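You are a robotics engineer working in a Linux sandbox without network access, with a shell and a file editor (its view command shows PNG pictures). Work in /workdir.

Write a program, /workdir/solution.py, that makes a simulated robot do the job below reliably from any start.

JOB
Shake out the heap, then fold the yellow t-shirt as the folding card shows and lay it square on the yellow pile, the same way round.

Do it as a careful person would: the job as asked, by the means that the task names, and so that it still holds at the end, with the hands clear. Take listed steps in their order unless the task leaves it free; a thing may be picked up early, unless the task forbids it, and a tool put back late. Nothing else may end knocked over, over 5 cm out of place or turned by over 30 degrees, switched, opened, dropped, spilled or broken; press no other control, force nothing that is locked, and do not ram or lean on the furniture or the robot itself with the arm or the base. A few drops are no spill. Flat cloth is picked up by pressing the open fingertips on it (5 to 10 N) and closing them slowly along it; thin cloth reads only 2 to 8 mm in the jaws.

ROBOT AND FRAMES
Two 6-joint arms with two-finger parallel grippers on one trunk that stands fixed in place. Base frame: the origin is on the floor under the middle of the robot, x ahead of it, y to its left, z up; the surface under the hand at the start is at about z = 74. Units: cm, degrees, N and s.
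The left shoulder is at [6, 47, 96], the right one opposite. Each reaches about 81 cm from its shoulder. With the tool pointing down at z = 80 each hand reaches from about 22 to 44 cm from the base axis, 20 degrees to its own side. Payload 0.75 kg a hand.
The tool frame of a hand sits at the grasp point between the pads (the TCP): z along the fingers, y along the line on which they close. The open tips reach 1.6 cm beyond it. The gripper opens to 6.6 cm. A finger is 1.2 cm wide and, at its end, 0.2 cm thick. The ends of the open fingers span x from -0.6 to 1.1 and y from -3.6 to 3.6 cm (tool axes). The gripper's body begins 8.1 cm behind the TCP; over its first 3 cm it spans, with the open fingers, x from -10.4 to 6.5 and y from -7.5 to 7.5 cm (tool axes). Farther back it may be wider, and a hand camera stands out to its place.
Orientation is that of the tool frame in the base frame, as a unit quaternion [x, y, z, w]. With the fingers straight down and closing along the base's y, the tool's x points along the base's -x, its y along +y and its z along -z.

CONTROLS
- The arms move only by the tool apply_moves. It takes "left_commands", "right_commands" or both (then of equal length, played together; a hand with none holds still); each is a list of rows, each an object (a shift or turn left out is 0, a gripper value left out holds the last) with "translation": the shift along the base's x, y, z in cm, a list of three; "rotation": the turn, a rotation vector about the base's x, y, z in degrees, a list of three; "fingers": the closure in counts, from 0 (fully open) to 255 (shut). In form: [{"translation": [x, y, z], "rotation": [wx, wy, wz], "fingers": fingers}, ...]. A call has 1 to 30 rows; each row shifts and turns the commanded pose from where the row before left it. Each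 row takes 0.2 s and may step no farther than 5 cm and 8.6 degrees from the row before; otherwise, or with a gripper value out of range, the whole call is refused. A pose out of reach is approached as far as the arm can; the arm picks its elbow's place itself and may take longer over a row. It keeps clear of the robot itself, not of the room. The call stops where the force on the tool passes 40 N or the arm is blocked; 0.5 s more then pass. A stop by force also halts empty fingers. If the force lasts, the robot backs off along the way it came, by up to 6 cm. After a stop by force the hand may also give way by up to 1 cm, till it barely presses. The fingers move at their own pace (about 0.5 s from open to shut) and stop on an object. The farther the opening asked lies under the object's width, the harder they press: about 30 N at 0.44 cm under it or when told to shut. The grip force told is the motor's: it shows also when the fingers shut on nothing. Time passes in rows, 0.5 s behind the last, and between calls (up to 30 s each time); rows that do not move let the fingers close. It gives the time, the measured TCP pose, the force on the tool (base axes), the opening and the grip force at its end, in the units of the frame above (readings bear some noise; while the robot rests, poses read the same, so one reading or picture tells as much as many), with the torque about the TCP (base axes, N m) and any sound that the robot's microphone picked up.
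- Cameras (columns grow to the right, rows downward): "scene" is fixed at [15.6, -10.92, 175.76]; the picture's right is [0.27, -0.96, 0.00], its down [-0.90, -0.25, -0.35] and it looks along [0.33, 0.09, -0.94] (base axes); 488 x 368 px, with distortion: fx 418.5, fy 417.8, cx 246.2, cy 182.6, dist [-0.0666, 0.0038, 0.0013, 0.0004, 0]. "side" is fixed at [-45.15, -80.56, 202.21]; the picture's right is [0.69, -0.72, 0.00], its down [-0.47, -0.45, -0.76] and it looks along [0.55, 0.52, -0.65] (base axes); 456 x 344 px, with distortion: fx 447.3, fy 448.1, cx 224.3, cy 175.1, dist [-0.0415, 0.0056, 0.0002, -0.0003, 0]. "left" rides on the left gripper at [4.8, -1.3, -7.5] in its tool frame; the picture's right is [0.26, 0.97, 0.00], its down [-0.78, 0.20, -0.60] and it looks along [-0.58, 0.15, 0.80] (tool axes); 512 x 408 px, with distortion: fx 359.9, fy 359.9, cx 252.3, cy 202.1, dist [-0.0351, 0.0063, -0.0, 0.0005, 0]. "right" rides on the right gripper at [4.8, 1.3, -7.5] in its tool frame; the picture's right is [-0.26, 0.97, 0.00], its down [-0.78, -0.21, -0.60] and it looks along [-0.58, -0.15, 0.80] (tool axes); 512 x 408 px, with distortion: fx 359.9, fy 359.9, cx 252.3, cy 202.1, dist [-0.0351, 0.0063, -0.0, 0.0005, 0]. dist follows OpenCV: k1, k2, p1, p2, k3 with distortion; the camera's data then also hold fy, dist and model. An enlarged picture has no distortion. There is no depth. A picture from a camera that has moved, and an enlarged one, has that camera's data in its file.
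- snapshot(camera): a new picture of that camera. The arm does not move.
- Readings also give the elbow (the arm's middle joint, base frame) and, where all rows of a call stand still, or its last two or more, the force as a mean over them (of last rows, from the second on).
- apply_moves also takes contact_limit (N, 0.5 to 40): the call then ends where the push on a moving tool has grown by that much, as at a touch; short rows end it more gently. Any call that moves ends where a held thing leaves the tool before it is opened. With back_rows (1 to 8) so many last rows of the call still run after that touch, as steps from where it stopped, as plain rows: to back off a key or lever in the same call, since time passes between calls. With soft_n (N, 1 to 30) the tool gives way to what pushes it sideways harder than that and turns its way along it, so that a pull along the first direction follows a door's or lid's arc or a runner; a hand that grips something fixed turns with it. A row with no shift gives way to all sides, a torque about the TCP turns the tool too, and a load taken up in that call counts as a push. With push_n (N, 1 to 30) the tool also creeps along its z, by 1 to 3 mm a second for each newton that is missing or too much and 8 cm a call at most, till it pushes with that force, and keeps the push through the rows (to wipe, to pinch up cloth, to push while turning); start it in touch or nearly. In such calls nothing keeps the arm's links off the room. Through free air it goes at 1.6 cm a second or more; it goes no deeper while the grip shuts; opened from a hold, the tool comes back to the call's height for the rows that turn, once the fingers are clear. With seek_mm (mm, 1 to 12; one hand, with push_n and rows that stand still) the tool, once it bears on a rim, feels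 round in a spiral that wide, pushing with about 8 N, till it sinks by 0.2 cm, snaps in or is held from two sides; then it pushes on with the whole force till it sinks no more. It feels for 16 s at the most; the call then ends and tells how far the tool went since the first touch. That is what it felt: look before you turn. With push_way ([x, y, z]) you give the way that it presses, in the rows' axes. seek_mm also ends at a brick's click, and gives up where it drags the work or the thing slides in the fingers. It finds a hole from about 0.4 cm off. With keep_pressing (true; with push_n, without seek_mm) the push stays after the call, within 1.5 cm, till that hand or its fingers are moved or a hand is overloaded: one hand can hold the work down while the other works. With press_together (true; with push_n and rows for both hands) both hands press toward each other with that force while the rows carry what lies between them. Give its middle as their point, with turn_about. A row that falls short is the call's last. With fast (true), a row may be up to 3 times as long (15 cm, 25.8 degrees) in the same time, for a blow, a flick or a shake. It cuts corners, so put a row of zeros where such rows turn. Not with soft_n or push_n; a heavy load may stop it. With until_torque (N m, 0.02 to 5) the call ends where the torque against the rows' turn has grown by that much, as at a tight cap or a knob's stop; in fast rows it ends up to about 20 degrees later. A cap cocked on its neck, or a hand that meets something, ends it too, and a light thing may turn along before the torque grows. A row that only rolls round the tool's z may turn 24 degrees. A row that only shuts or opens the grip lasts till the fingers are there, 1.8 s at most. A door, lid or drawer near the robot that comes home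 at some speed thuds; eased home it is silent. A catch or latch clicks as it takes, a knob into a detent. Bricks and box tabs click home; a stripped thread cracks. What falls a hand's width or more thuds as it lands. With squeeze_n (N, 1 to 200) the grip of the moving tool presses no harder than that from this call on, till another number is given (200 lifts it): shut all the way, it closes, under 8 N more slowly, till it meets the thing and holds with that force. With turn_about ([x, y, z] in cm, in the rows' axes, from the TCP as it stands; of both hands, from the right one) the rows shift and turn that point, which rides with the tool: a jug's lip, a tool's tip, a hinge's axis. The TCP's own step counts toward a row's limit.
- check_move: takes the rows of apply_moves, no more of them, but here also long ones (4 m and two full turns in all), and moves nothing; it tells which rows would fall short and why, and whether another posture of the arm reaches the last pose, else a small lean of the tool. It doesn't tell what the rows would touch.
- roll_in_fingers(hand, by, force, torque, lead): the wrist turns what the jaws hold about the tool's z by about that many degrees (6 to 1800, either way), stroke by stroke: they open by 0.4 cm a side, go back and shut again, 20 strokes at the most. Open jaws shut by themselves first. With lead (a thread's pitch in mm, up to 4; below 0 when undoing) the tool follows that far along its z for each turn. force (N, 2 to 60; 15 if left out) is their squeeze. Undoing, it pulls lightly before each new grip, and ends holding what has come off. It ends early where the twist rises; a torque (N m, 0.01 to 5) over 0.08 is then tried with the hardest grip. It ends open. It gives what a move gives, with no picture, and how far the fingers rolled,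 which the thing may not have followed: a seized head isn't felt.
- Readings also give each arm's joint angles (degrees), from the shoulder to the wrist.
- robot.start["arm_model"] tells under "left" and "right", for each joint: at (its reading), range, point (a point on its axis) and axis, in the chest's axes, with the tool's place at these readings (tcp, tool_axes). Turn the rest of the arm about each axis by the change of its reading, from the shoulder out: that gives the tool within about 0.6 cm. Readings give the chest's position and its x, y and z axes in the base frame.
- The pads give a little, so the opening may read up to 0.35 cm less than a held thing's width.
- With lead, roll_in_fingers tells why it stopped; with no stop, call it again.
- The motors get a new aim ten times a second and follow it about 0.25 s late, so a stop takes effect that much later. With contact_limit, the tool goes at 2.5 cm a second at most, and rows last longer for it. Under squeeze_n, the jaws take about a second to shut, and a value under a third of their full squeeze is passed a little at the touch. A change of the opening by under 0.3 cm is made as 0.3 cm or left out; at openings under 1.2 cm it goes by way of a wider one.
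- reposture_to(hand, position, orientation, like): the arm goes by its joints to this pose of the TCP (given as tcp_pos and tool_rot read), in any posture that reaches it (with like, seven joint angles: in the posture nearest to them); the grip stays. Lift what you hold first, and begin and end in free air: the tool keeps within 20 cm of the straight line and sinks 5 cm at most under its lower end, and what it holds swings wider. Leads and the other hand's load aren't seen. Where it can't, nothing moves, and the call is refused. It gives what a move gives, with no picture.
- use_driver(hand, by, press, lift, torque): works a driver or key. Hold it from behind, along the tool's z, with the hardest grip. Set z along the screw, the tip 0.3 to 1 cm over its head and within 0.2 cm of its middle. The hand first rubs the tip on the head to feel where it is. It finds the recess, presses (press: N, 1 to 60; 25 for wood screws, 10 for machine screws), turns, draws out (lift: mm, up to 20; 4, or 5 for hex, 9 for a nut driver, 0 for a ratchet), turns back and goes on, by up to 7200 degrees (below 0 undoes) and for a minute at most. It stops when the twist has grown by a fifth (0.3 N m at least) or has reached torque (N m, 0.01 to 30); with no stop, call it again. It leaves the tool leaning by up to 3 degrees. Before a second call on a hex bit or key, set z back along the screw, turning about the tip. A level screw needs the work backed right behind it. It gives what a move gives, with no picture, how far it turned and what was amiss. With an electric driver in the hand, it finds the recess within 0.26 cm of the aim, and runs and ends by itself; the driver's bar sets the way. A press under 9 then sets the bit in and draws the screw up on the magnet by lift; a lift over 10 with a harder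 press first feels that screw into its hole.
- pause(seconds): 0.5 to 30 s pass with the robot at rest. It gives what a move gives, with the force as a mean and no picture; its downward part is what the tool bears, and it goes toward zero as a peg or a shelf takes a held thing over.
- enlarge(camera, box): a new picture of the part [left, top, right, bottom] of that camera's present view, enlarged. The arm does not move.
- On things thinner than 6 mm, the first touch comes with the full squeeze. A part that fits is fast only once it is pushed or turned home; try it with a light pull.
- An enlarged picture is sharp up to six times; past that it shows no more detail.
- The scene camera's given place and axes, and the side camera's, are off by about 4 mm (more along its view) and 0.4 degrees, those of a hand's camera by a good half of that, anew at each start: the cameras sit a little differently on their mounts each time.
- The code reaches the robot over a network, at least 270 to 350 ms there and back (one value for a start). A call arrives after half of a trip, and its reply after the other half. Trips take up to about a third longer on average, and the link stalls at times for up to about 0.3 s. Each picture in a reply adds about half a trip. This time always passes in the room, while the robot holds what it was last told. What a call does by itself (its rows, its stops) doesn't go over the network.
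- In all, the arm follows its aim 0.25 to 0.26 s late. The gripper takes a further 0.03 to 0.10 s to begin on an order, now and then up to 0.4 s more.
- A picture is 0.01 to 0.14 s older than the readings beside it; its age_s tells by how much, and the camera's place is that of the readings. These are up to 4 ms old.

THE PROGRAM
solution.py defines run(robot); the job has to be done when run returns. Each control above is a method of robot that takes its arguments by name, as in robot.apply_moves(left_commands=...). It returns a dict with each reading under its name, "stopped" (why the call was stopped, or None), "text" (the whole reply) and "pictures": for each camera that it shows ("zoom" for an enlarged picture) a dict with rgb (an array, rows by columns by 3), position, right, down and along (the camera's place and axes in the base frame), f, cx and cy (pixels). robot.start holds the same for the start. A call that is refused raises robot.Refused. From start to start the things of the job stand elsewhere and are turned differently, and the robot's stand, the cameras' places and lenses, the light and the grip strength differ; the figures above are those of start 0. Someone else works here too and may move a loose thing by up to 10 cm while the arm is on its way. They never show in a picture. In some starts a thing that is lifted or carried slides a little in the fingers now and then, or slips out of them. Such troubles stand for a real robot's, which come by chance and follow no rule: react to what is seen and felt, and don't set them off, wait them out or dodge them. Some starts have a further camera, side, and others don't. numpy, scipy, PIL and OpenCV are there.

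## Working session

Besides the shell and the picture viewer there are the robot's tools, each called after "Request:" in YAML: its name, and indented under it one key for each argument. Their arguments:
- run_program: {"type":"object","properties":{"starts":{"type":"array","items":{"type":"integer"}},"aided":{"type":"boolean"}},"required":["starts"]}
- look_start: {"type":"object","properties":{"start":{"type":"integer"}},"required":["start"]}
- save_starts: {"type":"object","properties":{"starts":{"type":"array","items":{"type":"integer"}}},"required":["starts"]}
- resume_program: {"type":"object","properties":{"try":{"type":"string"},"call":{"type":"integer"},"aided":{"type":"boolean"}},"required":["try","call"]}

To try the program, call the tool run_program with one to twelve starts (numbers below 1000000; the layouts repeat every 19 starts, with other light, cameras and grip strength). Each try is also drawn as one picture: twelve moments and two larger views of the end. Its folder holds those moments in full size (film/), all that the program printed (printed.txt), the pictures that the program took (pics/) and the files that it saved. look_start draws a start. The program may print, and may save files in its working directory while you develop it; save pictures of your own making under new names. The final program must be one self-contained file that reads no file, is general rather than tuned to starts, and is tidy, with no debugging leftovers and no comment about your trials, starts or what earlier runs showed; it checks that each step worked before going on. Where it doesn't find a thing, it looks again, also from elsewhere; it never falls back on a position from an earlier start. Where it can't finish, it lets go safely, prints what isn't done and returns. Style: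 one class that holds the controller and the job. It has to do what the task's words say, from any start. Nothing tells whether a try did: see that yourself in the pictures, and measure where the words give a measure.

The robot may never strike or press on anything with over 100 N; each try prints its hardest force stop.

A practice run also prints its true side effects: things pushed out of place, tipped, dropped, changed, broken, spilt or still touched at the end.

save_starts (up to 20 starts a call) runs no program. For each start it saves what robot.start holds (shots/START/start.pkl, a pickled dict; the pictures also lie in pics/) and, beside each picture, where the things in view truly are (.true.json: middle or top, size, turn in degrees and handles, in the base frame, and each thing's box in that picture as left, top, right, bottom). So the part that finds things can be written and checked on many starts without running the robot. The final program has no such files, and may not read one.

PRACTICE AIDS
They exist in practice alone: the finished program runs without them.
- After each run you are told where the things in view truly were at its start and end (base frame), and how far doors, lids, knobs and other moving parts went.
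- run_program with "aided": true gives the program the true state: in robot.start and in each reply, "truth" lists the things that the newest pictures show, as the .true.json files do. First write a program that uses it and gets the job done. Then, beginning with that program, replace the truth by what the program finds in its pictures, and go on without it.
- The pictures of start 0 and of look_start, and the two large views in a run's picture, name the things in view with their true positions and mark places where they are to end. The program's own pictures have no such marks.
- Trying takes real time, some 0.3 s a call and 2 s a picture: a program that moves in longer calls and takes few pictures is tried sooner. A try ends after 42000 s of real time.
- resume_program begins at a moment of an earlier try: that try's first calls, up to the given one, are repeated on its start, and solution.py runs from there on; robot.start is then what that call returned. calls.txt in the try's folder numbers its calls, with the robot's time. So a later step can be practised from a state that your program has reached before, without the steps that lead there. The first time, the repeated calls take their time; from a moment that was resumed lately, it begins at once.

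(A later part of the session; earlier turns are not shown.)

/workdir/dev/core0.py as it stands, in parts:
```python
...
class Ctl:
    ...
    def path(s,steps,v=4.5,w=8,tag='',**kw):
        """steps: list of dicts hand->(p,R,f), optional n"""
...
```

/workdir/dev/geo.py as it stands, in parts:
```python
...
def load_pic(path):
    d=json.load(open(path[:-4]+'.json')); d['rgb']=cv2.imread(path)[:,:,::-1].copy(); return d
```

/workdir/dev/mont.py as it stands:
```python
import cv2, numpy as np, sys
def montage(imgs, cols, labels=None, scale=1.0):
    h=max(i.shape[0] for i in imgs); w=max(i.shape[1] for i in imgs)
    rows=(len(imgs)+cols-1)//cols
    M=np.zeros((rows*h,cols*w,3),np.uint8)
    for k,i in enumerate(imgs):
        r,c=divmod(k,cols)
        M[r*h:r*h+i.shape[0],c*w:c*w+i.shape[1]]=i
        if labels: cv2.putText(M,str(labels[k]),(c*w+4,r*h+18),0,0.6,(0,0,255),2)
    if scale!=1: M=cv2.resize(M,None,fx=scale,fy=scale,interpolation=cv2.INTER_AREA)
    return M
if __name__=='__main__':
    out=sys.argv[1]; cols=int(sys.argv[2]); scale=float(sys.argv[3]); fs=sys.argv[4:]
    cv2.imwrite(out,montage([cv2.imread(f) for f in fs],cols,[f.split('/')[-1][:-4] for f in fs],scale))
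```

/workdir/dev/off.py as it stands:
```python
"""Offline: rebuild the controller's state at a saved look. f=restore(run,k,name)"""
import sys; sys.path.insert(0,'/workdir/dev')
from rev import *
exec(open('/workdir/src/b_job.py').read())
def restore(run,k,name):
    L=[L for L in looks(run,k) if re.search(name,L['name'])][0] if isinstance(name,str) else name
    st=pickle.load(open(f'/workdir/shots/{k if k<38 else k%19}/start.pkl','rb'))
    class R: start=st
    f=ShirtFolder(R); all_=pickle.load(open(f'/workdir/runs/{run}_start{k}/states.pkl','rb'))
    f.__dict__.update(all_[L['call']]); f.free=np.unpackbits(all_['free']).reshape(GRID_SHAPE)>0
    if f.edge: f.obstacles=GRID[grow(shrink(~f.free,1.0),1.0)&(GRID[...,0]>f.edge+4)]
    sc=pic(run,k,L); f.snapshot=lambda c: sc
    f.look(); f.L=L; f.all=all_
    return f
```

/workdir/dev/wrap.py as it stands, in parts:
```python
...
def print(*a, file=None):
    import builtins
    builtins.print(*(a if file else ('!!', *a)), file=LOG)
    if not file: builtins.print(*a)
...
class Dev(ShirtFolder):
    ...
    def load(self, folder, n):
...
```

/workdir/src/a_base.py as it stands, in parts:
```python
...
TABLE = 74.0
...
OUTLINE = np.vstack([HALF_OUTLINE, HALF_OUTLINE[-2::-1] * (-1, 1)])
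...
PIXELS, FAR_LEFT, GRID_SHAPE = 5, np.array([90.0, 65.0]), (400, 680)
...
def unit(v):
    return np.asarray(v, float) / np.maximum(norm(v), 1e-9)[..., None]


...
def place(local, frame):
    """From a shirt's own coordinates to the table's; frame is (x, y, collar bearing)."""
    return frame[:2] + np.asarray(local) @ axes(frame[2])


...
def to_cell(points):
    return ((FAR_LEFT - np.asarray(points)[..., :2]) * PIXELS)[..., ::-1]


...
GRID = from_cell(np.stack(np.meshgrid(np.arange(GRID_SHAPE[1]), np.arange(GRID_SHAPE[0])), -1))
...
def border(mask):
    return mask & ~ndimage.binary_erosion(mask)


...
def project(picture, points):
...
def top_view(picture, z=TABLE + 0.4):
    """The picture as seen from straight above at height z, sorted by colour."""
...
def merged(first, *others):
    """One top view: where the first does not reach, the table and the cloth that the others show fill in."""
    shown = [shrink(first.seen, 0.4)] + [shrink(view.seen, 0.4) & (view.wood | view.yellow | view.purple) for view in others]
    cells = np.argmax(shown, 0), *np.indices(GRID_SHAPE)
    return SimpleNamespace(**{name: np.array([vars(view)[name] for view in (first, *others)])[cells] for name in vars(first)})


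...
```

View /workdir/tmp/a.png

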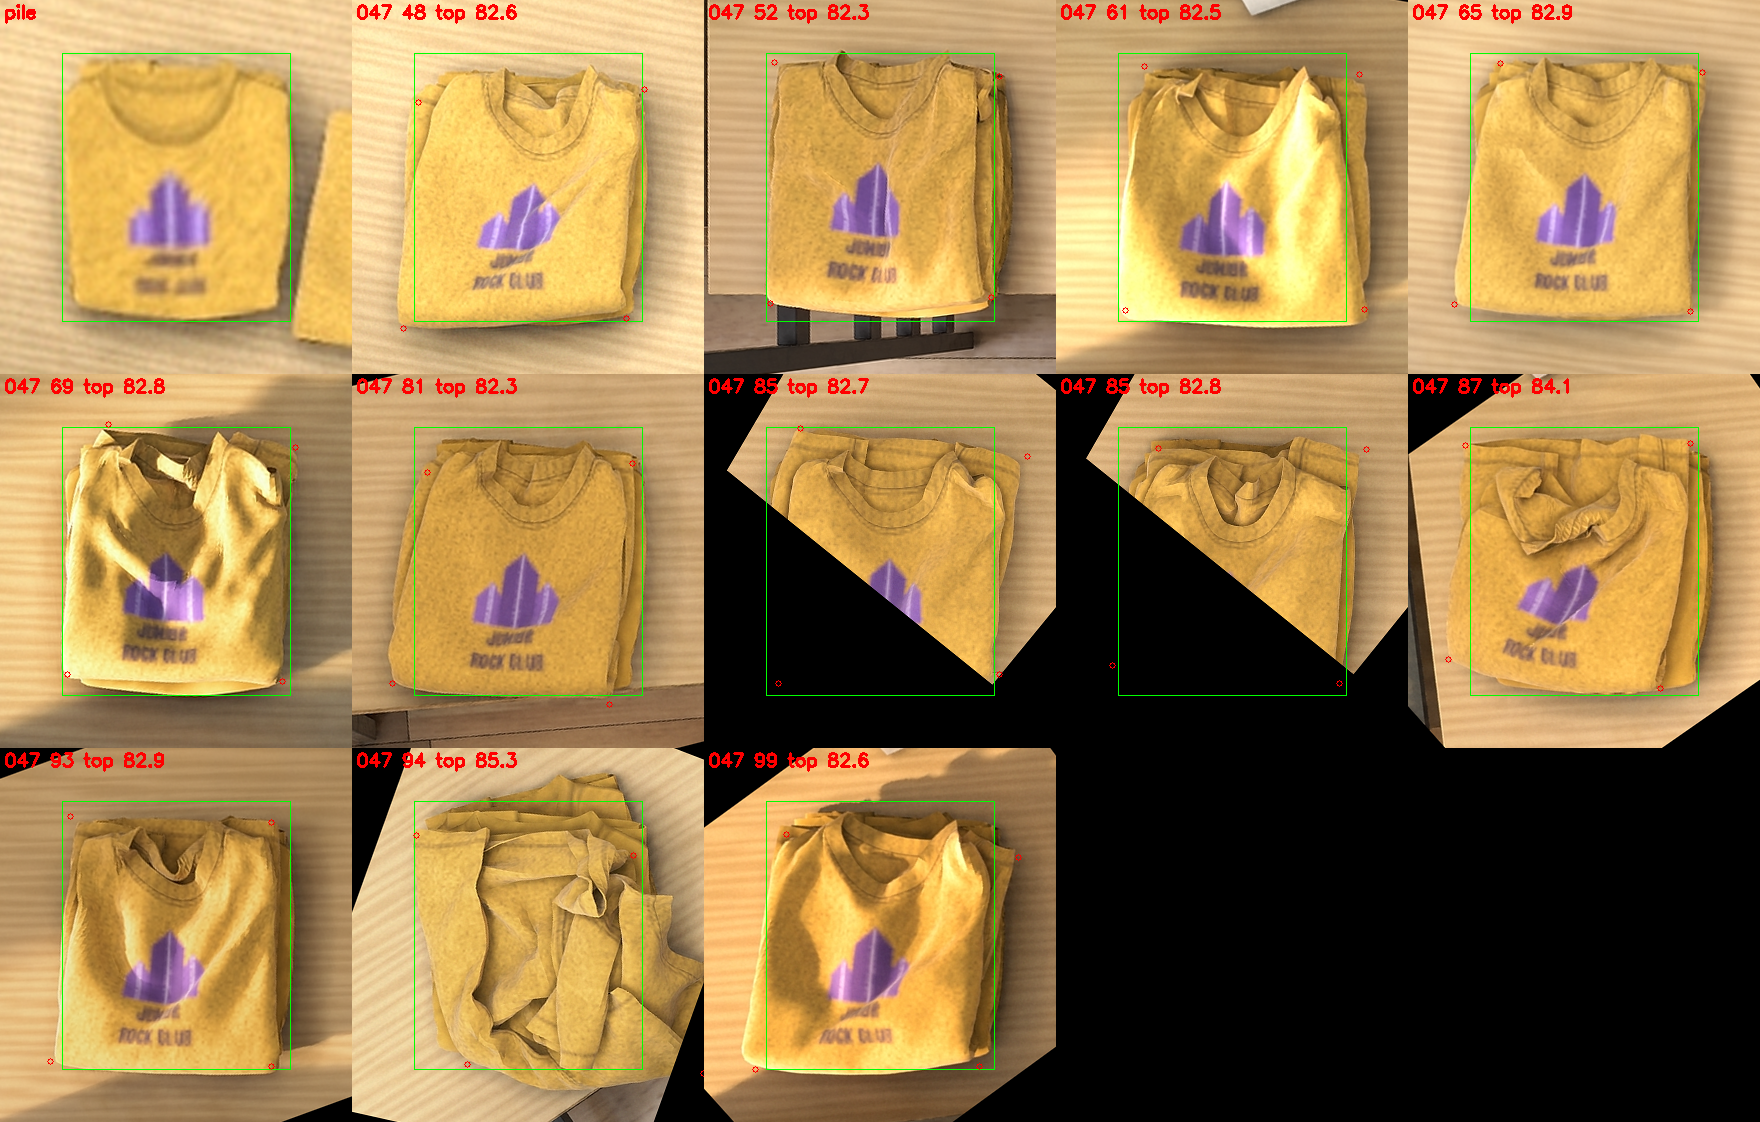

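```bash
cd /workdir && for k in 48 81; do echo "-- $k"; awk '/== fetch_pile/,/== stack/' runs/047_start$k/log.txt | grep 'push \|look' | grep -v '^\[' | sed 's/T \[\[.*pile/pile/' | cut -c1-160; awk '/== return_pile/,0' runs/047_start$k/log.txt | sed 's/T \[\[.*pile/pile/' | cut -c1-330; done; COLS=4 PX=440 python dev/rev.py 047 'z_end*' 48 81 87 99
```

```text
-- 48
  push [204.5, 9.5, -16.0, 24.0] left [62.5, 34.4, 75.1, 7.3, 3.3, 24.5]
  look v16_fetch_pile 125 pile [38.0, 27.2, 17.5]
  push [287.5, 6.5, -12.0, 24.0] left [37.8, 41.5, 75.1, 3.6, -11.4, 107.5]
  look v17_fetch_pile 129 pile [39.7, 20.7, 8.0]
== return_pile call 157 wall 3665 t 340.1
  push [98.0, 6.5, 8.0, 0.0] left [44.3, 7.5, 75.1, -1.1, 7.9, -82.0]
[158] return_pile 11r wall 3673 t 347.0  left joints allow a turn about the tool's z of: [140.0, -200.0]
     l [44.4, 8.4, 75.1, -2.3, 8.5, -82.1] err [0.1, 0.8, -1.0] F [-2.3, 3.1, 1.0] w 6.6 q [49, 59, 0, 50, -6, 77, -32]
[159] return_pile 10r wall 3721 t 350.0  left joints allow a turn about the tool's z of: [140.0, -200.0]
     l [44.2, 16.1, 75.1, -3.1, 8.2, -74.2] err [-0.4, 0.8, -1.0] F [-2.1, 2.5, 1.1] w 6.6 q [43, 47, 0, 74, -6, 65, -28]
[160] return_pile 8r wall 3724 t 352.6  left joints allow a turn about the tool's z of: [170.0, -170.0]
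     l [19.6, 62.2, 103.4, -0.1, 0.0, 46.8] err [-0.4, 0.2, -0.6] F [-1.6, -1.2, -0.6] w 6.6 q [-48, -32, 0, 121, -2, 89, -1]
  look v22_return_pile 161 pile [37.2, 27.2, 19.0]
  push [19.0, 9.5, 4.0, 0.0] left [22.6, 21.1, 75.1, 3.8, 1.3, -161.0]
[162] return_pile 15r wall 3732 t 357.8  left hand out of reach, approached as far as the arm can: row 15 (row 15: the arm would meet the robot's body; short by 3.6 cm and 0.0 degrees) | left joints allow a turn about the tool's z of: [30.0, 0.0]
     l [22.6, 21.5, 79.2, 3.0, 1.7, -161.0] err [0.0, 0.4, 3.1] F [0.1, -1.0, 1.9] w 6.6 q [63, 12, 0, 130, -8, 37, -92]
[163] return_pile 13r wall 3734 t 358.9  left hand out of reach, approached as far as the arm can: row 1 (row 1: the arm would meet the robot's body; short by 3.3 cm and 0.0 degrees) | left joints allow a turn about the tool's z of: [30.0, 0.0]
     l [22.6, 21.6, 79.1, 3.0, 1.7, -161.0] err [-10.0, -2.2, 6.2] F [0.4, 0.7, 1.5] w 6.6 q [63, 12, 0, 130, -8, 37, -92]
!! EXPECT a hand did not get where it was sent
!! A step went wrong: a hand did not get where it was sent.
[164] start 6r wall 3737 t 361.1  right joints allow a turn about the tool's z of: [170.0, -170.0]
     r [20.2, -65.8, 113.0, 0.1, 0.5, -53.5] err [0.2, 0.1, -0.5] F [-0.6, 0.9, -1.3] w 3.22 q [-57, -20, 0, 94, 3, 104, -3]
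[165] start 2r wall 3739 t 362.5  right joints allow a turn about the tool's z of: [170.0, -170.0]
     r [20.2, -65.8, 103.8, -0.0, 0.7, -53.9] err [0.2, 0.1, -0.2] F [0.1, -1.7, 0.0] w 3.22 q [-57, -23, 0, 114, 3, 87, -3]
[166] start 6r wall 3741 t 364.8  left joints allow a turn about the tool's z of: [80.0, -270.0]
     l [22.1, 21.8, 87.9, 2.2, 3.4, -160.5] err [-0.3, 0.4, -0.8] F [0.8, -0.2, -1.6] w 3.2 q [63, 0, 0, 124, -6, 56, -94]
[167] start 12r wall 3745 t 368.3  left joints allow a turn about the tool's z of: [170.0, -170.0]
     l [19.3, 61.6, 103.6, -1.1, -0.4, 46.1] err [-0.6, -0.3, -0.4] F [-0.7, -1.0, -0.7] w 3.2 q [-47, -32, 0, 121, -2, 90, -1]
[168] start 6r wall 3747 t 370.4  left joints allow a turn about the tool's z of: [170.0, -170.0]
     l [19.6, 61.7, 113.2, -1.0, -0.3, 46.7] err [-0.3, -0.3, -0.3] F [-1.4, -0.1, -0.8] w 3.2 q [-46, -29, 0, 100, -2, 107, 0]
[169] start 2r wall 3749 t 371.8  left joints allow a turn about the tool's z of: [170.0, -170.0]
     l [19.3, 61.6, 104.5, -1.1, -0.3, 46.6] err [-0.7, -0.4, 0.5] F [2.0, 0.7, -0.2] w 3.2 q [-47, -32, 0, 119, -2, 92, 0]
[170] start 6r wall 3752 t 373.9  right joints allow a turn about the tool's z of: [170.0, -170.0]
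     r [20.1, -65.8, 113.0, 0.1, 0.5, -53.5] err [0.1, 0.1, -0.5] F [-1.4, 1.5, -1.2] w 3.22 q [-57, -21, 0, 95, 3, 104, -3]
[171] start 2r wall 3754 t 375.3  right joints allow a turn about the tool's z of: [170.0, -170.0]
     r [20.3, -65.8, 103.9, -0.1, 0.6, -54.2] err [0.2, 0.0, -0.1] F [0.8, -1.7, 0.7] w 3.22 q [-57, -22, 0, 114, 3, 87, -3]
## DONE wall 3754 pile off 10.2
  look v23_start 174 pile [37.2, 27.2, 19.0]
  TRUTH [{'name': 'yellow t-shirt', 'centre': [35.0, 26.6, 79.5], 'corners': [[21.2, 33.7, 79.2], [29.0, 14.9, 79.9], [49.3, 20.6, 78.7], [40.9, 39.4, 79.3]], 'top_z': 82.5, 'own_corners': [[43.0, 33.5, 79.3], [49.0, 21.8, 78.7], [35.2, 30.0, 79.2], [36.2, 22.4, 79.6]], 'lies_open': 0.27, 'neck': [45.4, 27.2, 78.5]}]
== end call 174 wall 3759 t 375.3
-- 81
  push [271.0, 18.5, -16.0, 24.0] left [48.6, 56.4, 75.1, 0.2, -12.0, 91.0]
  look v16_fetch_pile 127 pile [44.7, 24.6, -17.5]
  push [252.5, 2.0, 4.0, 24.0] left [44.5, 39.0, 75.1, -3.6, -11.4, 72.5]
  look v17_fetch_pile 131 pile [44.2, 23.0, -14.5]
  push [165.5, 6.5, 12.0, 24.0] left [60.5, 23.1, 75.1, 7.7, -2.0, -14.5]
  look v18_fetch_pile 135 pile [37.3, 24.5, -4.5]
== return_pile call 172 wall 3794 t 343.6
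  push [-4.5, 6.5, -8.0, 0.0] left [21.7, 28.5, 75.1, 4.0, -0.3, -184.5]
[173] return_pile 16r wall 3800 t 351.0  left hand out of reach, approached as far as the arm can: row 16 (row 16: the arm would meet the robot's body; short by 1.4 cm and 0.0 degrees) | left joints allow a turn about the tool's z of: [0.0, 0.0]
     l [21.4, 28.7, 77.5, 3.0, 1.0, -184.4] err [-0.3, 0.1, 1.4] F [0.2, -0.1, 1.2] w 6.57 q [53, 5, 0, 146, -4, 28, -128]
[174] return_pile 11r wall 3801 t 352.1  left hand out of reach, approached as far as the arm can: row 1 (row 1: the arm would meet the robot's body; short by 2.1 cm and 0.0 degrees) | left joints allow a turn about the tool's z of: [0.0, 0.0]
     l [21.3, 28.7, 77.3, 3.0, 1.0, -184.4] err [-8.2, -0.9, 3.6] F [0.2, 0.0, 0.4] w 6.57 q [53, 6, 0, 146, -4, 27, -128]
!! EXPECT a hand did not get where it was sent
!! A step went wrong: a hand did not get where it was sent.
[175] start 6r wall 3804 t 354.1  right joints allow a turn about the tool's z of: [170.0, -170.0]
     r [20.3, -66.6, 113.3, -0.1, -0.2, -53.6] err [0.3, -0.6, -0.2] F [-1.3, 1.1, -1.9] w 3.21 q [-54, -20, 0, 93, 0, 107, 0]
[176] start 2r wall 3805 t 355.4  right joints allow a turn about the tool's z of: [170.0, -170.0]
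     r [20.7, -67.0, 104.4, -0.3, -0.2, -53.6] err [0.6, -1.0, 0.4] F [2.0, -2.6, 0.5] w 3.21 q [-54, -22, 0, 112, 0, 90, 0]
[177] start 6r wall 3808 t 357.7  left joints allow a turn about the tool's z of: [40.0, -300.0]
     l [20.8, 29.1, 86.0, 2.4, 2.2, -184.0] err [-0.3, 0.5, -0.8] F [0.3, 0.3, -1.1] w 3.17 q [54, -12, 0, 141, -2, 51, -129]
[178] start 13r wall 3812 t 361.2  left joints allow a turn about the tool's z of: [170.0, -170.0]
     l [20.0, 61.7, 103.2, -1.2, -0.9, 45.9] err [-0.0, -0.3, -0.8] F [-1.0, -1.2, -2.5] w 3.17 q [-47, -29, 0, 120, 2, 91, -2]
[179] start 6r wall 3814 t 363.2  left joints allow a turn about the tool's z of: [170.0, -170.0]
     l [19.9, 61.7, 113.0, -1.1, -1.0, 46.7] err [-0.1, -0.3, -0.5] F [-1.3, -0.8, -2.0] w 3.17 q [-48, -26, 0, 98, 2, 109, 0]
[180] start 2r wall 3815 t 364.5  left joints allow a turn about the tool's z of: [170.0, -170.0]
     l [20.3, 62.0, 103.8, -1.1, -1.0, 47.2] err [0.3, 0.1, -0.2] F [1.2, 2.2, 0.2] w 3.17 q [-48, -28, 0, 118, 2, 92, 0]
[181] start 6r wall 3818 t 366.5  right joints allow a turn about the tool's z of: [170.0, -170.0]
     r [20.1, -66.6, 113.1, -0.2, -0.3, -53.6] err [0.1, -0.6, -0.4] F [-1.4, 1.2, -0.8] w 3.21 q [-54, -20, 0, 94, 0, 106, 0]
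[182] start 2r wall 3819 t 367.7  right joints allow a turn about the tool's z of: [170.0, -170.0]
     r [20.3, -66.6, 104.1, -0.2, -0.2, -53.6] err [0.3, -0.6, 0.1] F [1.0, -2.1, 1.4] w 3.21 q [-54, -22, 0, 113, 0, 89, 0]
## DONE wall 3819 pile off 20.6
  look v24_start 185 pile [37.2, 24.5, -5.0]
  TRUTH [{'name': 'yellow t-shirt', 'centre': [35.1, 25.9, 79.4], 'corners': [[23.8, 18.3, 80.0], [45.4, 14.3, 79.5], [46.2, 33.1, 79.0], [27.4, 37.8, 77.5]], 'top_z': 82.0, 'own_corners': [[43.5, 25.4, 79.1], [45.6, 20.8, 79.2], [34.9, 28.0, 79.3], [34.1, 21.3, 79.5]], 'lies_open': 0.26, 'neck': [45.8, 23.0, 80.4]}]
== end call 185 wall 3823 t 367.7Traceback (most recent call last):
  File "/workdir/dev/rev.py", line 31, in <module>
    cv2.imwrite('/workdir/tmp/a.png',montage(ims,int(os.environ.get('COLS',6)),lab,1)); print(len(ims))
                                     ~~~~~~~^^^^^^^^^^^^^^^^^^^^^^^^^^^^^^^^^^^^^^^^^
  File "/workdir/dev/mont.py", line 3, in montage
    h=max(i.shape[0] for i in imgs); w=max(i.shape[1] for i in imgs)
ValueError: max() iterable argument is empty
```

```bash
cd /workdir && grep -h "would meet\|out of reach, appr" runs/04[4-7]_start*/log.txt | sed 's/wall [0-9]* t [0-9.]*//; s/| left joints.*//; s/| right joints.*//; s/out of reach, approached as far as the arm can//' | cut -c1-220 | awk '{$1=""; print}' | sort | head -70; cat dev/rev.py
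```

```text
 return_pile 11r left hand : row 1 (row 1: the arm would meet the robot's body; short by 2.1 cm and 0.0 degrees)
 return_pile 13r left hand : row 1 (row 1: the arm would meet the robot's body; short by 3.3 cm and 0.0 degrees)
 return_pile 15r left hand : row 15 (row 15: the arm would meet the robot's body; short by 3.6 cm and 0.0 degrees)
 return_pile 16r left hand : row 16 (row 16: the arm would meet the robot's body; short by 1.4 cm and 0.0 degrees)
 spread_out 24r right hand : row 24 (row 24: the arm would meet the robot's body; short by 1.0 cm and 0.0 degrees)
 spread_out 24r right hand : row 24 (row 24: the arm would meet the robot's body; short by 1.3 cm and 0.0 degrees)
 spread_out 25r right hand : row 25 (row 25: the arm would meet the robot's body; short by 1.8 cm and 0.0 degrees)
"""Review helpers: python dev/rev.py RUN pattern [starts...] -> tmp/a.png"""
import sys,pickle,glob,os,re; sys.path.insert(0,'/workdir/dev')
from mont import montage
exec(open('/workdir/src/a_base.py').read())
def looks(run,k): return pickle.load(open(f'/workdir/runs/{run}_start{k}/looks.pkl','rb'))
def starts(run): return sorted(int(p.split('start')[-1]) for p in glob.glob(f'/workdir/runs/{run}_start*'))
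def pic(run,k,L): return dict(L['pic'],rgb=cv2.imread(f"/workdir/runs/{run}_start{k}/{L['name']}.png")[:,:,::-1].copy())
def zpic(path): return dict(pickle.load(open(path[:-4]+'.pkl','rb')),rgb=cv2.imread(path)[:,:,::-1].copy())
def ortho(p,box,px=5,z=TABLE+.4):
    x1,x0,y1,y0=box; X,Y=np.meshgrid(np.arange(x1,x0,-1/px),np.arange(y1,y0,-1/px),indexing='ij')
    uv=project(p,np.dstack([X,Y,np.full(X.shape,z)])).astype(np.float32)
    return cv2.remap(p['rgb'],uv[...,0],uv[...,1],cv2.INTER_CUBIC)[:,:,::-1].copy(),lambda q:np.round((np.array([y1,x1])-np.asarray(q,float)[...,1::-1])*px).astype(np.int32)
def draw(run,k,L,box=(75,15,25,-55),px=4,rim=True,outline=True):
    o,c=ortho(pic(run,k,L),box,px)
    if rim:
        for q in c(L['rim'])[::2]:
            if 0<=q[0]<o.shape[1] and 0<=q[1]<o.shape[0]: o[q[1],q[0]]=(255,0,0)
    if outline and L['frame'] is not None and re.search('lay_face|fold|turn_over',L['name']):
        lo=-10.1 if re.search('fold|turn',L['name']) else -99; hi=10.1 if re.search('far|hem',L['name']) else 99
        cv2.polylines(o,[c(place(np.clip(OUTLINE,(lo,-99),(hi,99)),L['frame']))],True,(0,255,0),1)
    if L['T']:
        for p,col in zip(L['T']['own_corners'],[(0,160,0),(0,90,0),(255,255,0),(0,120,255)]): cv2.circle(o,tuple(c(p).tolist()),4,col,1)
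    for g,op in L['grips']: cv2.line(o,*(tuple(c(g[:2]+s*op/2*heading(g[5]+90)).tolist()) for s in(1,-1)),(0,0,255),2)
    for g in L['held'].values(): cv2.drawMarker(o,tuple(c(g).tolist()),(255,255,255),cv2.MARKER_CROSS,8)
    return o
if __name__=='__main__':
    run,pat=sys.argv[1:3]; ks=[int(a) for a in sys.argv[3:]] or starts(run); ims=[];lab=[]
    for k in ks:
        for L in looks(run,k):
            if re.search(pat,L['name']): ims.append(draw(run,k,L,px=float(os.environ.get('PX',4)))); lab.append(f"{k} {L['name'][:3]} {L['name'][4:][-9:]}")
    cv2.imwrite('/workdir/tmp/a.png',montage(ims,int(os.environ.get('COLS',6)),lab,1)); print(len(ims))
```

```bash
cd /workdir && for k in 52 202; do echo "-- $k"; awk '/== fold_hem/{f=1} f{print} /went wrong/{if(f)exit}' runs/047_start$k/log.txt | sed 's/left joints allow.*//; s/right joints allow.*//' | cut -c1-250; done; echo; grep -B14 -A3 'was blocked' runs/047_start202/log.txt | sed 's/left joints allow.*//; s/right joints allow.*//' | cut -c1-220 | head -30
```

```text
-- 52
== fold_hem call 127 wall 2464 t 253.2
  pinch {'left': [50.2, 3.5, 74.0, 9.9, -7.1, -0.5], 'right': [34.6, 2.5, 74.0, 21.9, -7.4, -1.0]} [5.0, 5.0]
[128] fold_hem 11r wall 2470 t 258.4  
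     l [50.3, 6.7, 76.5, 10.2, -6.9, -0.5] err [0.1, 0.6, -0.1] F [0.1, -0.2, 0.8] w 4.97 q [43, 54, 0, 57, -2, 56, 44]
     r [34.6, 4.5, 76.3, 24.2, -4.1, -0.5] err [-0.1, -0.5, -0.3] F [-0.9, -0.8, 0.5] w 4.99 q [69, 59, 0, 51, -28, 68, 80]
[129] fold_hem 13r push wall 2519 t 261.8  
     l [50.7, 3.2, 74.5, 13.2, -9.5, 0.1] err [0.6, 0.9, 0.1] F [-2.9, 3.2, 7.1] w 0.23 q [45, 60, 0, 51, -3, 53, 47]
     r [34.6, 2.9, 74.8, 23.6, -5.8, -0.1] err [-0.1, 0.6, 0.2] F [1.6, 5.3, 11.1] w 0.3 q [69, 59, 0, 55, -28, 66, 80]
  widths [0.23, 0.3] {'left': [0.5, -0.3], 'right': [-0.0, 0.4]} gap 16.1
[130] fold_hem 2r wall 2540 t 263.1  
     l [50.0, 4.7, 74.5, 10.7, -7.3, -0.6] err [-0.1, -0.0, -0.0] F [3.2, -4.6, 5.2] w 0.23 q [45, 59, 0, 52, -3, 56, 45]
[131] fold_hem 6r push wall 2582 t 265.3  
     l [50.1, 4.8, 74.6, 10.7, -7.3, -0.8] err [-0.1, 0.1, 0.6] F [-1.7, -0.4, 5.9] w 4.46 q [44, 59, 0, 52, -3, 56, 45]
[132] fold_hem 6r wall 2621 t 267.5  
     l [48.9, 6.5, 81.3, 8.8, -5.0, -0.3] err [-0.4, 1.0, -2.1] F [0.3, 0.5, -0.8] w 3.17 q [44, 50, 0, 55, -3, 64, 45]
[133] fold_hem 7r wall 2664 t 269.9  
     l [20.3, 62.2, 104.4, 0.1, 0.0, 47.3] err [0.4, 0.2, 0.4] F [-1.8, -0.5, -0.7] w 3.17 q [-44, -28, 0, 117, 0, 91, 3]
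!! EXPECT a part of the shirt is out of reach
!! A step went wrong: a part of the shirt is out of reach.
-- 202
== fold_hem call 171 wall 4126 t 362.6
!! EXPECT a part of the shirt is out of reach
!! A step went wrong: a part of the shirt is out of reach.

     r [26.6, -22.0, 85.1, -1.1, -0.3, 83.2] err [-0.4, -0.1, -0.4] F [0.0, 0.4, -0.5] w 3.21 q [52, 7, 0, 121, -1, 51, -31]
[198] take_side 8r wall 4616 t 429.9  
     r [20.0, -65.1, 104.1, -0.2, -0.2, -53.0] err [0.1, 0.8, 0.1] F [-0.8, 0.8, -1.5] w 3.21 q [-51, -25, 0, 115, -2, 88, 2]
  look v25_take_side 200 T [[26.2, 25.9, 77.4], [45.8, 13.5, 74.6], [39.1, -22.4, 74.6], [37.3, -2.8, 74.2]] neck [25.4, -20.1, 75.6] open 0.46 top 79.0 pile [39.2, 39.9, -2.0]
  sleeve ([26.0, 24.3], 1, np.float64(32.0)) 0.11
  sleeve ([26.0, 24.3], 1, np.float64(32.0)) 0.12
  pinch {'right': [23.8, 14.0, 74.0, -30.7, 34.2, 131.9]} [3.5]
[201] take_side 16r wall 4685 t 436.9  
     r [23.8, 14.0, 75.6, -31.9, 33.6, 131.4] err [0.0, 0.1, -0.5] F [-2.7, -4.5, 1.0] w 3.51 q [61, 67, 0, 44, 49, 62, -92]
[202] take_side 6r push wall 4734 t 440.3  
     r [24.0, 14.6, 74.7, -31.6, 35.4, 131.4] err [0.2, 0.7, -0.6] F [0.3, -2.0, 6.3] w 0.38 q [61, 69, 0, 44, 51, 60, -94]
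  widths [0.38] {'right': [0.2, 0.6]} gap 12.7
== spread_out call 202 wall 4734 t 440.3
  plan [39.4, -6.9, -90.0] [26.1, 61.4]
[203] spread_out 12r wall 4786 t 444.0 stopped in row 12 (left hand): the arm was blocked; the commanded pose is now the measured one 
     l [47.9, 16.1, 130.1, 41.0, -35.1, -186.7] err [-3.4, -7.7, -2.5] F [1.1, -4.8, 1.3] w 0.24 q [34, 11, 0, 41, 4, 75, -152]
     r [44.9, 1.0, 131.5, 42.6, 59.3, 138.2] err [-3.3, 8.8, -6.2] F [2.3, 4.7, 1.0] w 0.35 q [50, 19, 0, 41, 5, 45, -89]
!! EXPECT a move was stopped (stopped in row 12 (left hand): the arm was blocked; the commanded pose is now the measured one)
!! A step went wrong: a move was stopped (stopped in row 12 (left hand): the arm was blocked; the commanded pose is now the measured one).
== lay_aside call 203 wall 4786 t 444.0
[204] lay_aside 21r wall 4855 t 449.3  
     l [36.0, 1.6, 77.4, 1.9, -1.9, -188.0] err [-2.0, -1.4, 1.4] F [1.7, -14.5, 1.0] w 0.27 q [57, 48, 0, 66, -2, 63, -131]
```

```bash
cd /workdir && sed -i 's/def draw(run,k,L,box=(75,15,25,-55)/def draw(run,k,L,box=eval(os.environ.get("BOX","75,15,25,-55"))/' dev/rev.py && BOX=70,15,45,-35 PX=3 COLS=8 python dev/rev.py 047 '.' 202
```

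```text
45
```

View /workdir/tmp/a.png

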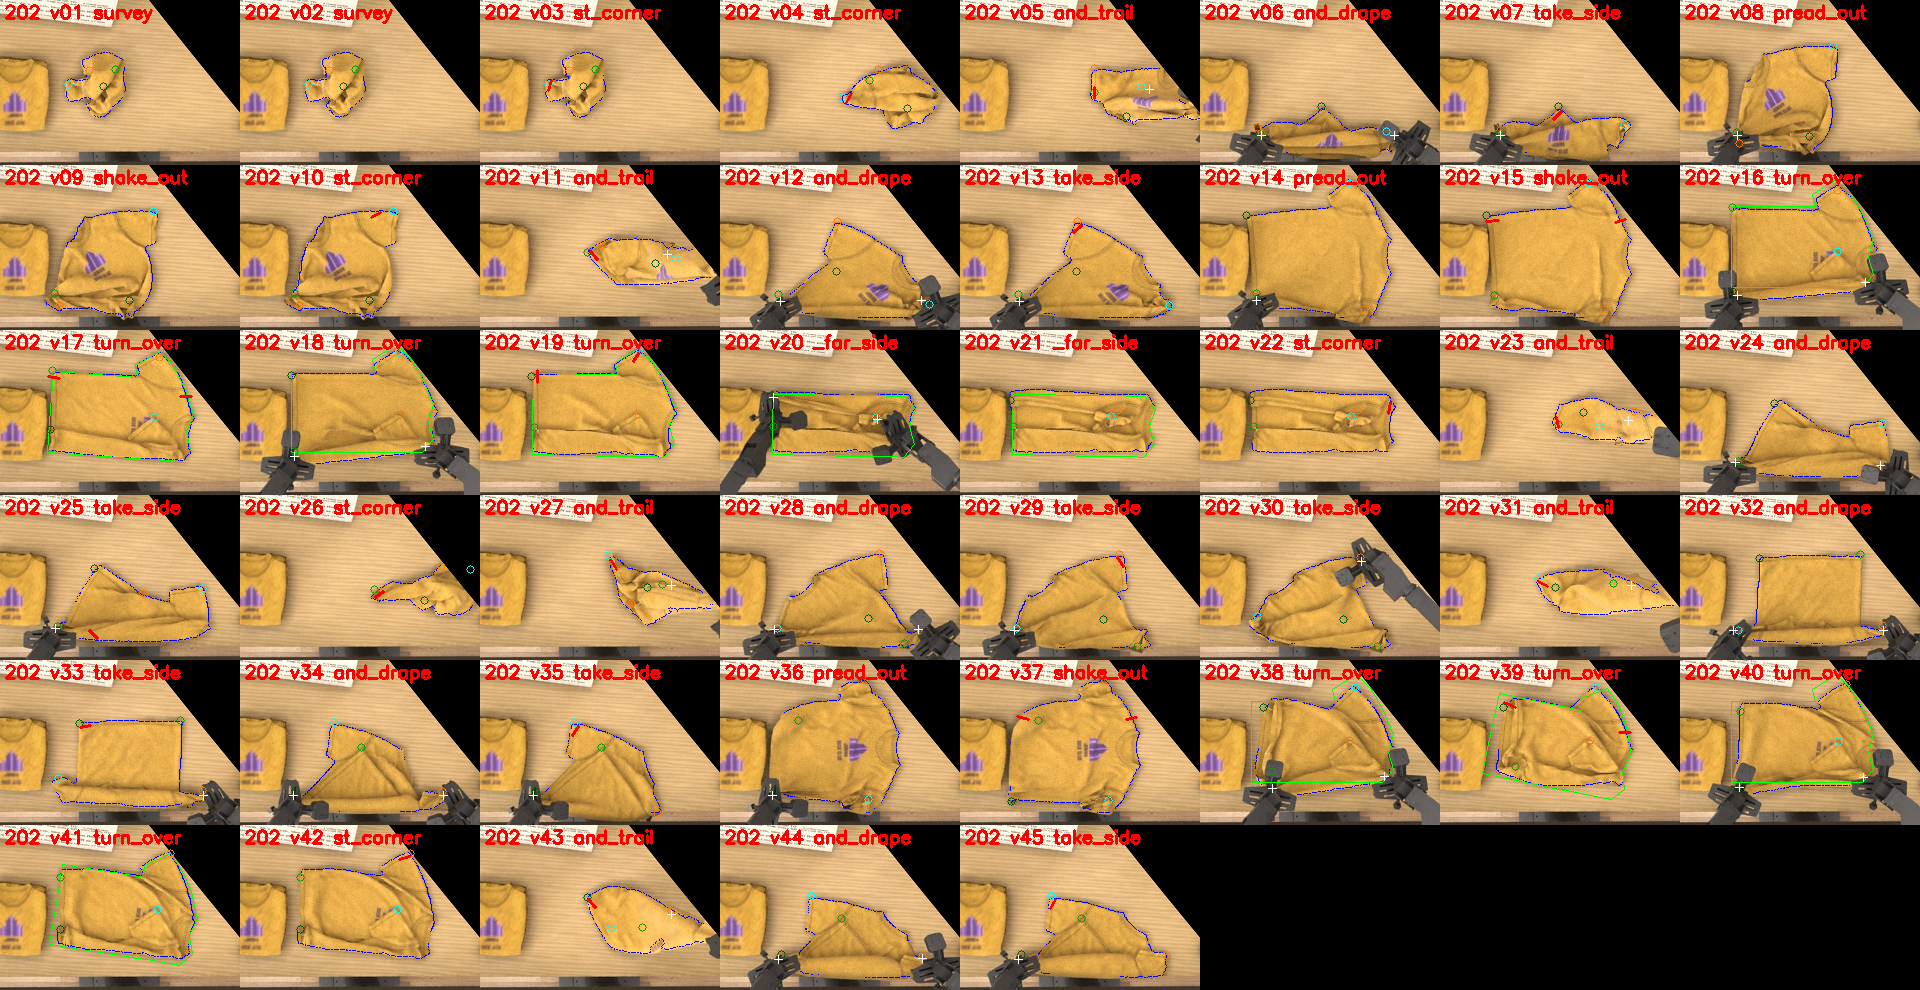

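```bash
cd /workdir && grep -h 'plan \|side shift\|errors' runs/047_start202/log.txt runs/047_start69/log.txt | cut -c1-200
```

```text
  side shift None right -17.200000000000003
  errors [0.2, -0.3, 0.2, -1.2, 0.1, -1.3, -0.6, -0.2, 1.6, 2.8] [-0.1, 0.0, -0.1] [0.1, 0.2, 0.7] edge 19.4 right -17.200000000000003
  side shift [ 0.19233269 -0.33189797  0.        ] right -21.400000000000006
  plan [39.4, -6.9, -90.0] [26.1, 61.4]
  plan [39.4, -6.9, -90.0] [26.1, 61.4]
  plan [39.4, -6.9, -90.0] [26.1, 61.4]
  plan [39.4, -6.9, -90.0] [26.1, 61.4]
  plan [39.4, -6.9, -90.0] [26.1, 61.4]
  plan [39.4, -6.9, -90.0] [26.1, 61.4]
  plan [39.4, -6.9, -90.0] [26.1, 61.4]
  plan [39.4, -6.9, -90.0] [26.1, 61.4]
  side shift None right -33.599999999999994
  errors [0.2, 0.2, -0.1, -0.9, 0.1, -1.1, -0.0, -0.1, 1.1, 2.6] [-0.1, 0.2, 0.1] [0.1, 0.1, 0.5] edge 19.4 right -33.599999999999994
  plan [39.2, -19.1, -90.0] [13.9, 61.2]
  plan [39.2, -19.1, -90.0] [13.9, 61.2]
  plan [39.2, -19.1, -90.0] [13.9, 61.2]
  plan [39.2, -19.1, -90.0] [13.9, 61.2]
  plan [39.2, -19.1, -90.0] [13.9, 61.2]
  plan [39.2, -19.1, -90.0] [13.9, 61.2]
  plan [39.2, -19.1, -90.0] [13.9, 61.2]
  plan [39.2, -19.1, -90.0] [13.9, 61.2]
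  plan [39.2, -19.1, -90.0] [13.9, 61.2]
```

```bash
cd /workdir && ls runs/047_start202/pics | head -40 | tr '\n' ' '; cat dev/geo.py | head -30
```

```text
000_left.json 000_left.png 000_right.json 000_right.png 000_scene.json 000_scene.png 000_side.json 000_side.png 002_scene.json 002_scene.png 004_zoom.json 004_zoom.png 007_zoom.json 007_zoom.png 009_zoom.json 009_zoom.png 012_zoom.json 012_zoom.png 014_zoom.json 014_zoom.png 017_zoom.json 017_zoom.png 019_zoom.json 019_zoom.png 022_zoom.json 022_zoom.png 024_zoom.json 024_zoom.png 027_zoom.json 027_zoom.png 029_zoom.json 029_zoom.png 033_zoom.json 033_zoom.png 035_zoom.json 035_zoom.png 038_zoom.json 038_zoom.png 040_zoom.json 040_zoom.png import numpy as np, cv2, pickle, json
def project(pic, P):
    P=np.asarray(P,float)
    d=P-np.asarray(pic['position'])
    z=d@np.asarray(pic['along']); x=d@np.asarray(pic['right'])/z; y=d@np.asarray(pic['down'])/z
    if pic.get('dist') is not None:
        k1,k2,p1,p2,k3=pic['dist']; r2=x*x+y*y; g=1+k1*r2+k2*r2*r2+k3*r2**3
        x,y=x*g+2*p1*x*y+p2*(r2+2*x*x), y*g+p1*(r2+2*y*y)+2*p2*x*y
    return np.stack([pic['f']*x+pic['cx'], pic.get('fy',pic['f'])*y+pic['cy']],-1)
def ortho(pic,z=74,x0=10,x1=95,y0=-70,y1=70,s=4):
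    xs=x1-(np.arange(int((x1-x0)*s))+.5)/s; ys=y1-(np.arange(int((y1-y0)*s))+.5)/s
    X,Y=np.meshgrid(xs,ys,indexing='ij')
    uv=project(pic,np.stack([X,Y,np.full_like(X,z)],-1)).astype(np.float32)
    return cv2.remap(pic['rgb'],uv[...,0],uv[...,1],cv2.INTER_CUBIC)
def grid(im,x0=10,x1=95,y0=-70,y1=70,s=4,step=10):
    im=im.copy()
    for x in range(int(np.ceil(x0/step))*step,int(x1)+1,step):
        r=int((x1-x)*s); 
        cv2.putText(im,str(x),(0,r),0,0.35,(255,0,0),1)
        for y in range(int(np.ceil(y0/step))*step,int(y1)+1,step):
            c=int((y1-y)*s); cv2.circle(im,(c,r),1,(255,0,0),-1)
    for y in range(int(np.ceil(y0/step))*step,int(y1)+1,step):
        cv2.putText(im,str(y),(int((y1-y)*s)-8,im.shape[0]-3),0,0.35,(255,0,0),1)
    return im
def load_pic(path):
    d=json.load(open(path[:-4]+'.json')); d['rgb']=cv2.imread(path)[:,:,::-1].copy(); return d
```

```bash
cd /workdir && cat > tmp/sv.py <<'EOF'
import sys; sys.path.insert(0,'/workdir/dev')
from off import *
from geo import load_pic
d=f'runs/{sys.argv[1]}_start{sys.argv[2]}/pics/'
sd=load_pic(sorted(glob.glob(d+'*_side.png'))[2]); sc=load_pic(sorted(glob.glob(d+'*_scene.png'))[2])
a,b=top_view(sc),top_view(sd); m=merged(a,b)
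def show(v):
    o=v.rgb[:,:,::-1].copy(); f=v.wood|v.yellow|v.purple; o[border(f)]=(0,0,255); o[~v.seen]//=3; return o
ims=[show(v) for v in (a,b,m)]+[cv2.resize(sd['rgb'][:,:,::-1],None,fx=1.15,fy=1.15)]
cv2.imwrite('tmp/a.png',montage(ims,2,list('abcd'),1))
EOF
python tmp/sv.py 047 202
```

```text
(no output)
```

View /workdir/tmp/a.png

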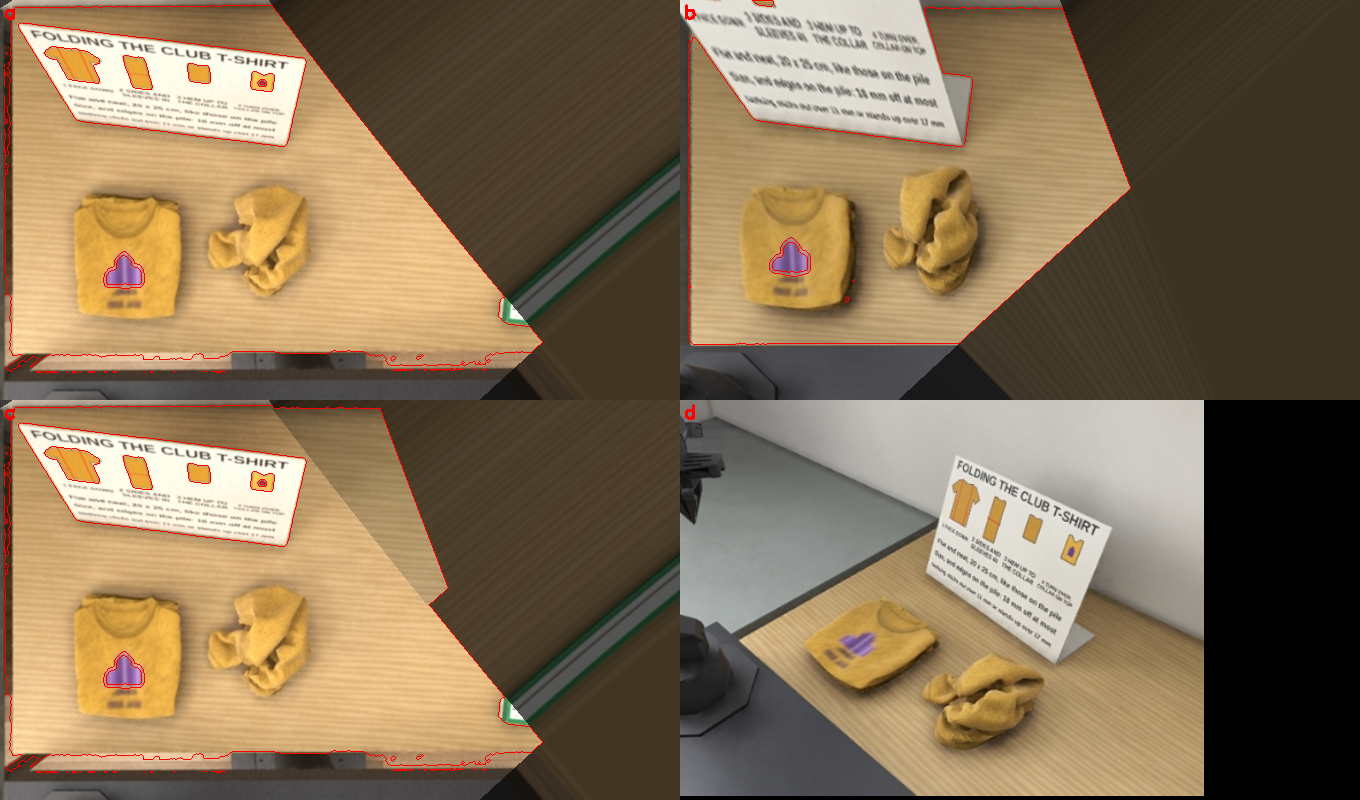

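Request:
save_starts:
  starts: [243,244,245,246,247,248,249,250,251,252,253,254,255,256,257,258,259,260,261,262]

```text
shots/243: start.pkl, pics/000_scene.true.json, pics/000_right.true.json, pics/000_left.true.json, pics/000_side.true.json
shots/244: start.pkl, pics/000_scene.true.json, pics/000_right.true.json, pics/000_left.true.json, pics/000_side.true.json
shots/245: start.pkl, pics/000_scene.true.json, pics/000_right.true.json, pics/000_left.true.json, pics/000_side.true.json
shots/246: start.pkl, pics/000_scene.true.json, pics/000_right.true.json, pics/000_left.true.json, pics/000_side.true.json
shots/247: start.pkl, pics/000_scene.true.json, pics/000_right.true.json, pics/000_left.true.json, pics/000_side.true.json
shots/248: start.pkl, pics/000_scene.true.json, pics/000_right.true.json, pics/000_left.true.json, pics/000_side.true.json
shots/249: start.pkl, pics/000_scene.true.json, pics/000_right.true.json, pics/000_left.true.json, pics/000_side.true.json
shots/250: start.pkl, pics/000_scene.true.json, pics/000_right.true.json, pics/000_left.true.json, pics/000_side.true.json
shots/251: start.pkl, pics/000_scene.true.json, pics/000_right.true.json, pics/000_left.true.json, pics/000_side.true.json
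shots/252: start.pkl, pics/000_scene.true.json, pics/000_right.true.json, pics/000_left.true.json, pics/000_side.true.json
shots/253: start.pkl, pics/000_scene.true.json, pics/000_right.true.json, pics/000_left.true.json, pics/000_side.true.json
shots/254: start.pkl, pics/000_scene.true.json, pics/000_right.true.json, pics/000_left.true.json, pics/000_side.true.json
shots/255: start.pkl, pics/000_scene.true.json, pics/000_right.true.json, pics/000_left.true.json, pics/000_side.true.json
shots/256: start.pkl, pics/000_scene.true.json, pics/000_right.true.json, pics/000_left.true.json, pics/000_side.true.json
shots/257: start.pkl, pics/000_scene.true.json, pics/000_right.true.json, pics/000_left.true.json, pics/000_side.true.json
shots/258: start.pkl, pics/000_scene.true.json, pics/000_right.true.json, pics/000_left.true.json, pics/000_side.true.json
shots/259: start.pkl, pics/000_scene.true.json, pics/000_right.true.json, pics/000_left.true.json, pics/000_side.true.json
shots/260: start.pkl, pics/000_scene.true.json, pics/000_right.true.json, pics/000_left.true.json, pics/000_side.true.json
shots/261: start.pkl, pics/000_scene.true.json, pics/000_right.true.json, pics/000_left.true.json, pics/000_side.true.json
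shots/262: start.pkl, pics/000_scene.true.json, pics/000_right.true.json, pics/000_left.true.json, pics/000_side.true.json
```

Request:
save_starts:
  starts: [263,264,265,266,267,268,269,270,271,272,273,274,275,276,277,278,279,280,281,85]

```text
shots/263: start.pkl, pics/000_scene.true.json, pics/000_right.true.json, pics/000_left.true.json, pics/000_side.true.json
shots/264: start.pkl, pics/000_scene.true.json, pics/000_right.true.json, pics/000_left.true.json, pics/000_side.true.json
shots/265: start.pkl, pics/000_scene.true.json, pics/000_right.true.json, pics/000_left.true.json, pics/000_side.true.json
shots/266: start.pkl, pics/000_scene.true.json, pics/000_right.true.json, pics/000_left.true.json, pics/000_side.true.json
shots/267: start.pkl, pics/000_scene.true.json, pics/000_right.true.json, pics/000_left.true.json, pics/000_side.true.json
shots/268: start.pkl, pics/000_scene.true.json, pics/000_right.true.json, pics/000_left.true.json, pics/000_side.true.json
shots/269: start.pkl, pics/000_scene.true.json, pics/000_right.true.json, pics/000_left.true.json, pics/000_side.true.json
shots/270: start.pkl, pics/000_scene.true.json, pics/000_right.true.json, pics/000_left.true.json, pics/000_side.true.json
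shots/271: start.pkl, pics/000_scene.true.json, pics/000_right.true.json, pics/000_left.true.json, pics/000_side.true.json
shots/272: start.pkl, pics/000_scene.true.json, pics/000_right.true.json, pics/000_left.true.json, pics/000_side.true.json
shots/273: start.pkl, pics/000_scene.true.json, pics/000_right.true.json, pics/000_left.true.json, pics/000_side.true.json
shots/274: start.pkl, pics/000_scene.true.json, pics/000_right.true.json, pics/000_left.true.json, pics/000_side.true.json
shots/275: start.pkl, pics/000_scene.true.json, pics/000_right.true.json, pics/000_left.true.json, pics/000_side.true.json
shots/276: start.pkl, pics/000_scene.true.json, pics/000_right.true.json, pics/000_left.true.json, pics/000_side.true.json
shots/277: start.pkl, pics/000_scene.true.json, pics/000_right.true.json, pics/000_left.true.json, pics/000_side.true.json
shots/278: start.pkl, pics/000_scene.true.json, pics/000_right.true.json, pics/000_left.true.json, pics/000_side.true.json
shots/279: start.pkl, pics/000_scene.true.json, pics/000_right.true.json, pics/000_left.true.json, pics/000_side.true.json
shots/280: start.pkl, pics/000_scene.true.json, pics/000_right.true.json, pics/000_left.true.json, pics/000_side.true.json
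shots/281: start.pkl, pics/000_scene.true.json, pics/000_right.true.json, pics/000_left.true.json, pics/000_side.true.json
shots/85: start.pkl, pics/000_scene.true.json, pics/000_right.true.json, pics/000_left.true.json, pics/000_side.true.json
```

```bash
cd /workdir && cat > tmp/cov.py <<'EOF'
import sys; sys.path.insert(0,'/workdir/dev')
from rev import *
lay={}
for ks,v in {(0,1,2,3,6):(25,-52.6),(4,8,10,15,17):(20,-47.6),(5,16,18):(25,-42.6),(7,):(30,-37.6),(9,14):(30,-57.6),(11,):(25,-62.6),(12,):(20,-37.6),(13,):(25,-30)}.items():
    for k in ks: lay[k]=v
def seen(p,z=TABLE+.4):
    P=np.dstack([GRID,np.full(GRID_SHAPE,z)])[::2,::2]; px=project(p,P)
    return (unit(P-p['position'])@p['along']>.6)&((px>1)&(px<np.array(p['rgb'].shape[1::-1])-2)).all(-1)
ims={l:np.full((200,340,3),255,np.uint8) for l in range(19)}; n={l:0 for l in range(19)}; noside=[]
c=lambda q:tuple(np.round(to_cell(np.array(q,float))/2).astype(int).tolist())
for d in sorted(glob.glob('shots/*'),key=lambda d:int(d.split('/')[1])):
    k=int(d.split('/')[1]); st=pickle.load(open(d+'/start.pkl','rb')); l=k%19; n[l]+=1
    a=seen(st['pictures']['scene']); ims[l][border(a)]=(0,0,255)
    if 'side' in st['pictures']: ims[l][border(seen(st['pictures']['side']))]=(255,120,0)
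    else: noside.append(k)
for l,(e,b) in lay.items():
    hem=max(min(b+3.1+53,12),b+3.1+49.5,6); fr=np.array([max(e+12.3,38.5),hem-35,-90.])
    cv2.polylines(ims[l],[np.round(to_cell(place(np.clip(OUTLINE,(-10,-99),(99,99)),fr))/2).astype(np.int32)],True,(0,150,0),1); cv2.circle(ims[l],c((37,22)),8,(200,0,200),1)
    cv2.line(ims[l],c((e,65)),c((e,-70)),(0,0,0),1)
print(noside)
cv2.imwrite('tmp/a.png',montage([ims[l] for l in range(19)],5,[f'{l} n{n[l]}' for l in range(19)],1))
EOF
python tmp/cov.py
```

```text
[]
```

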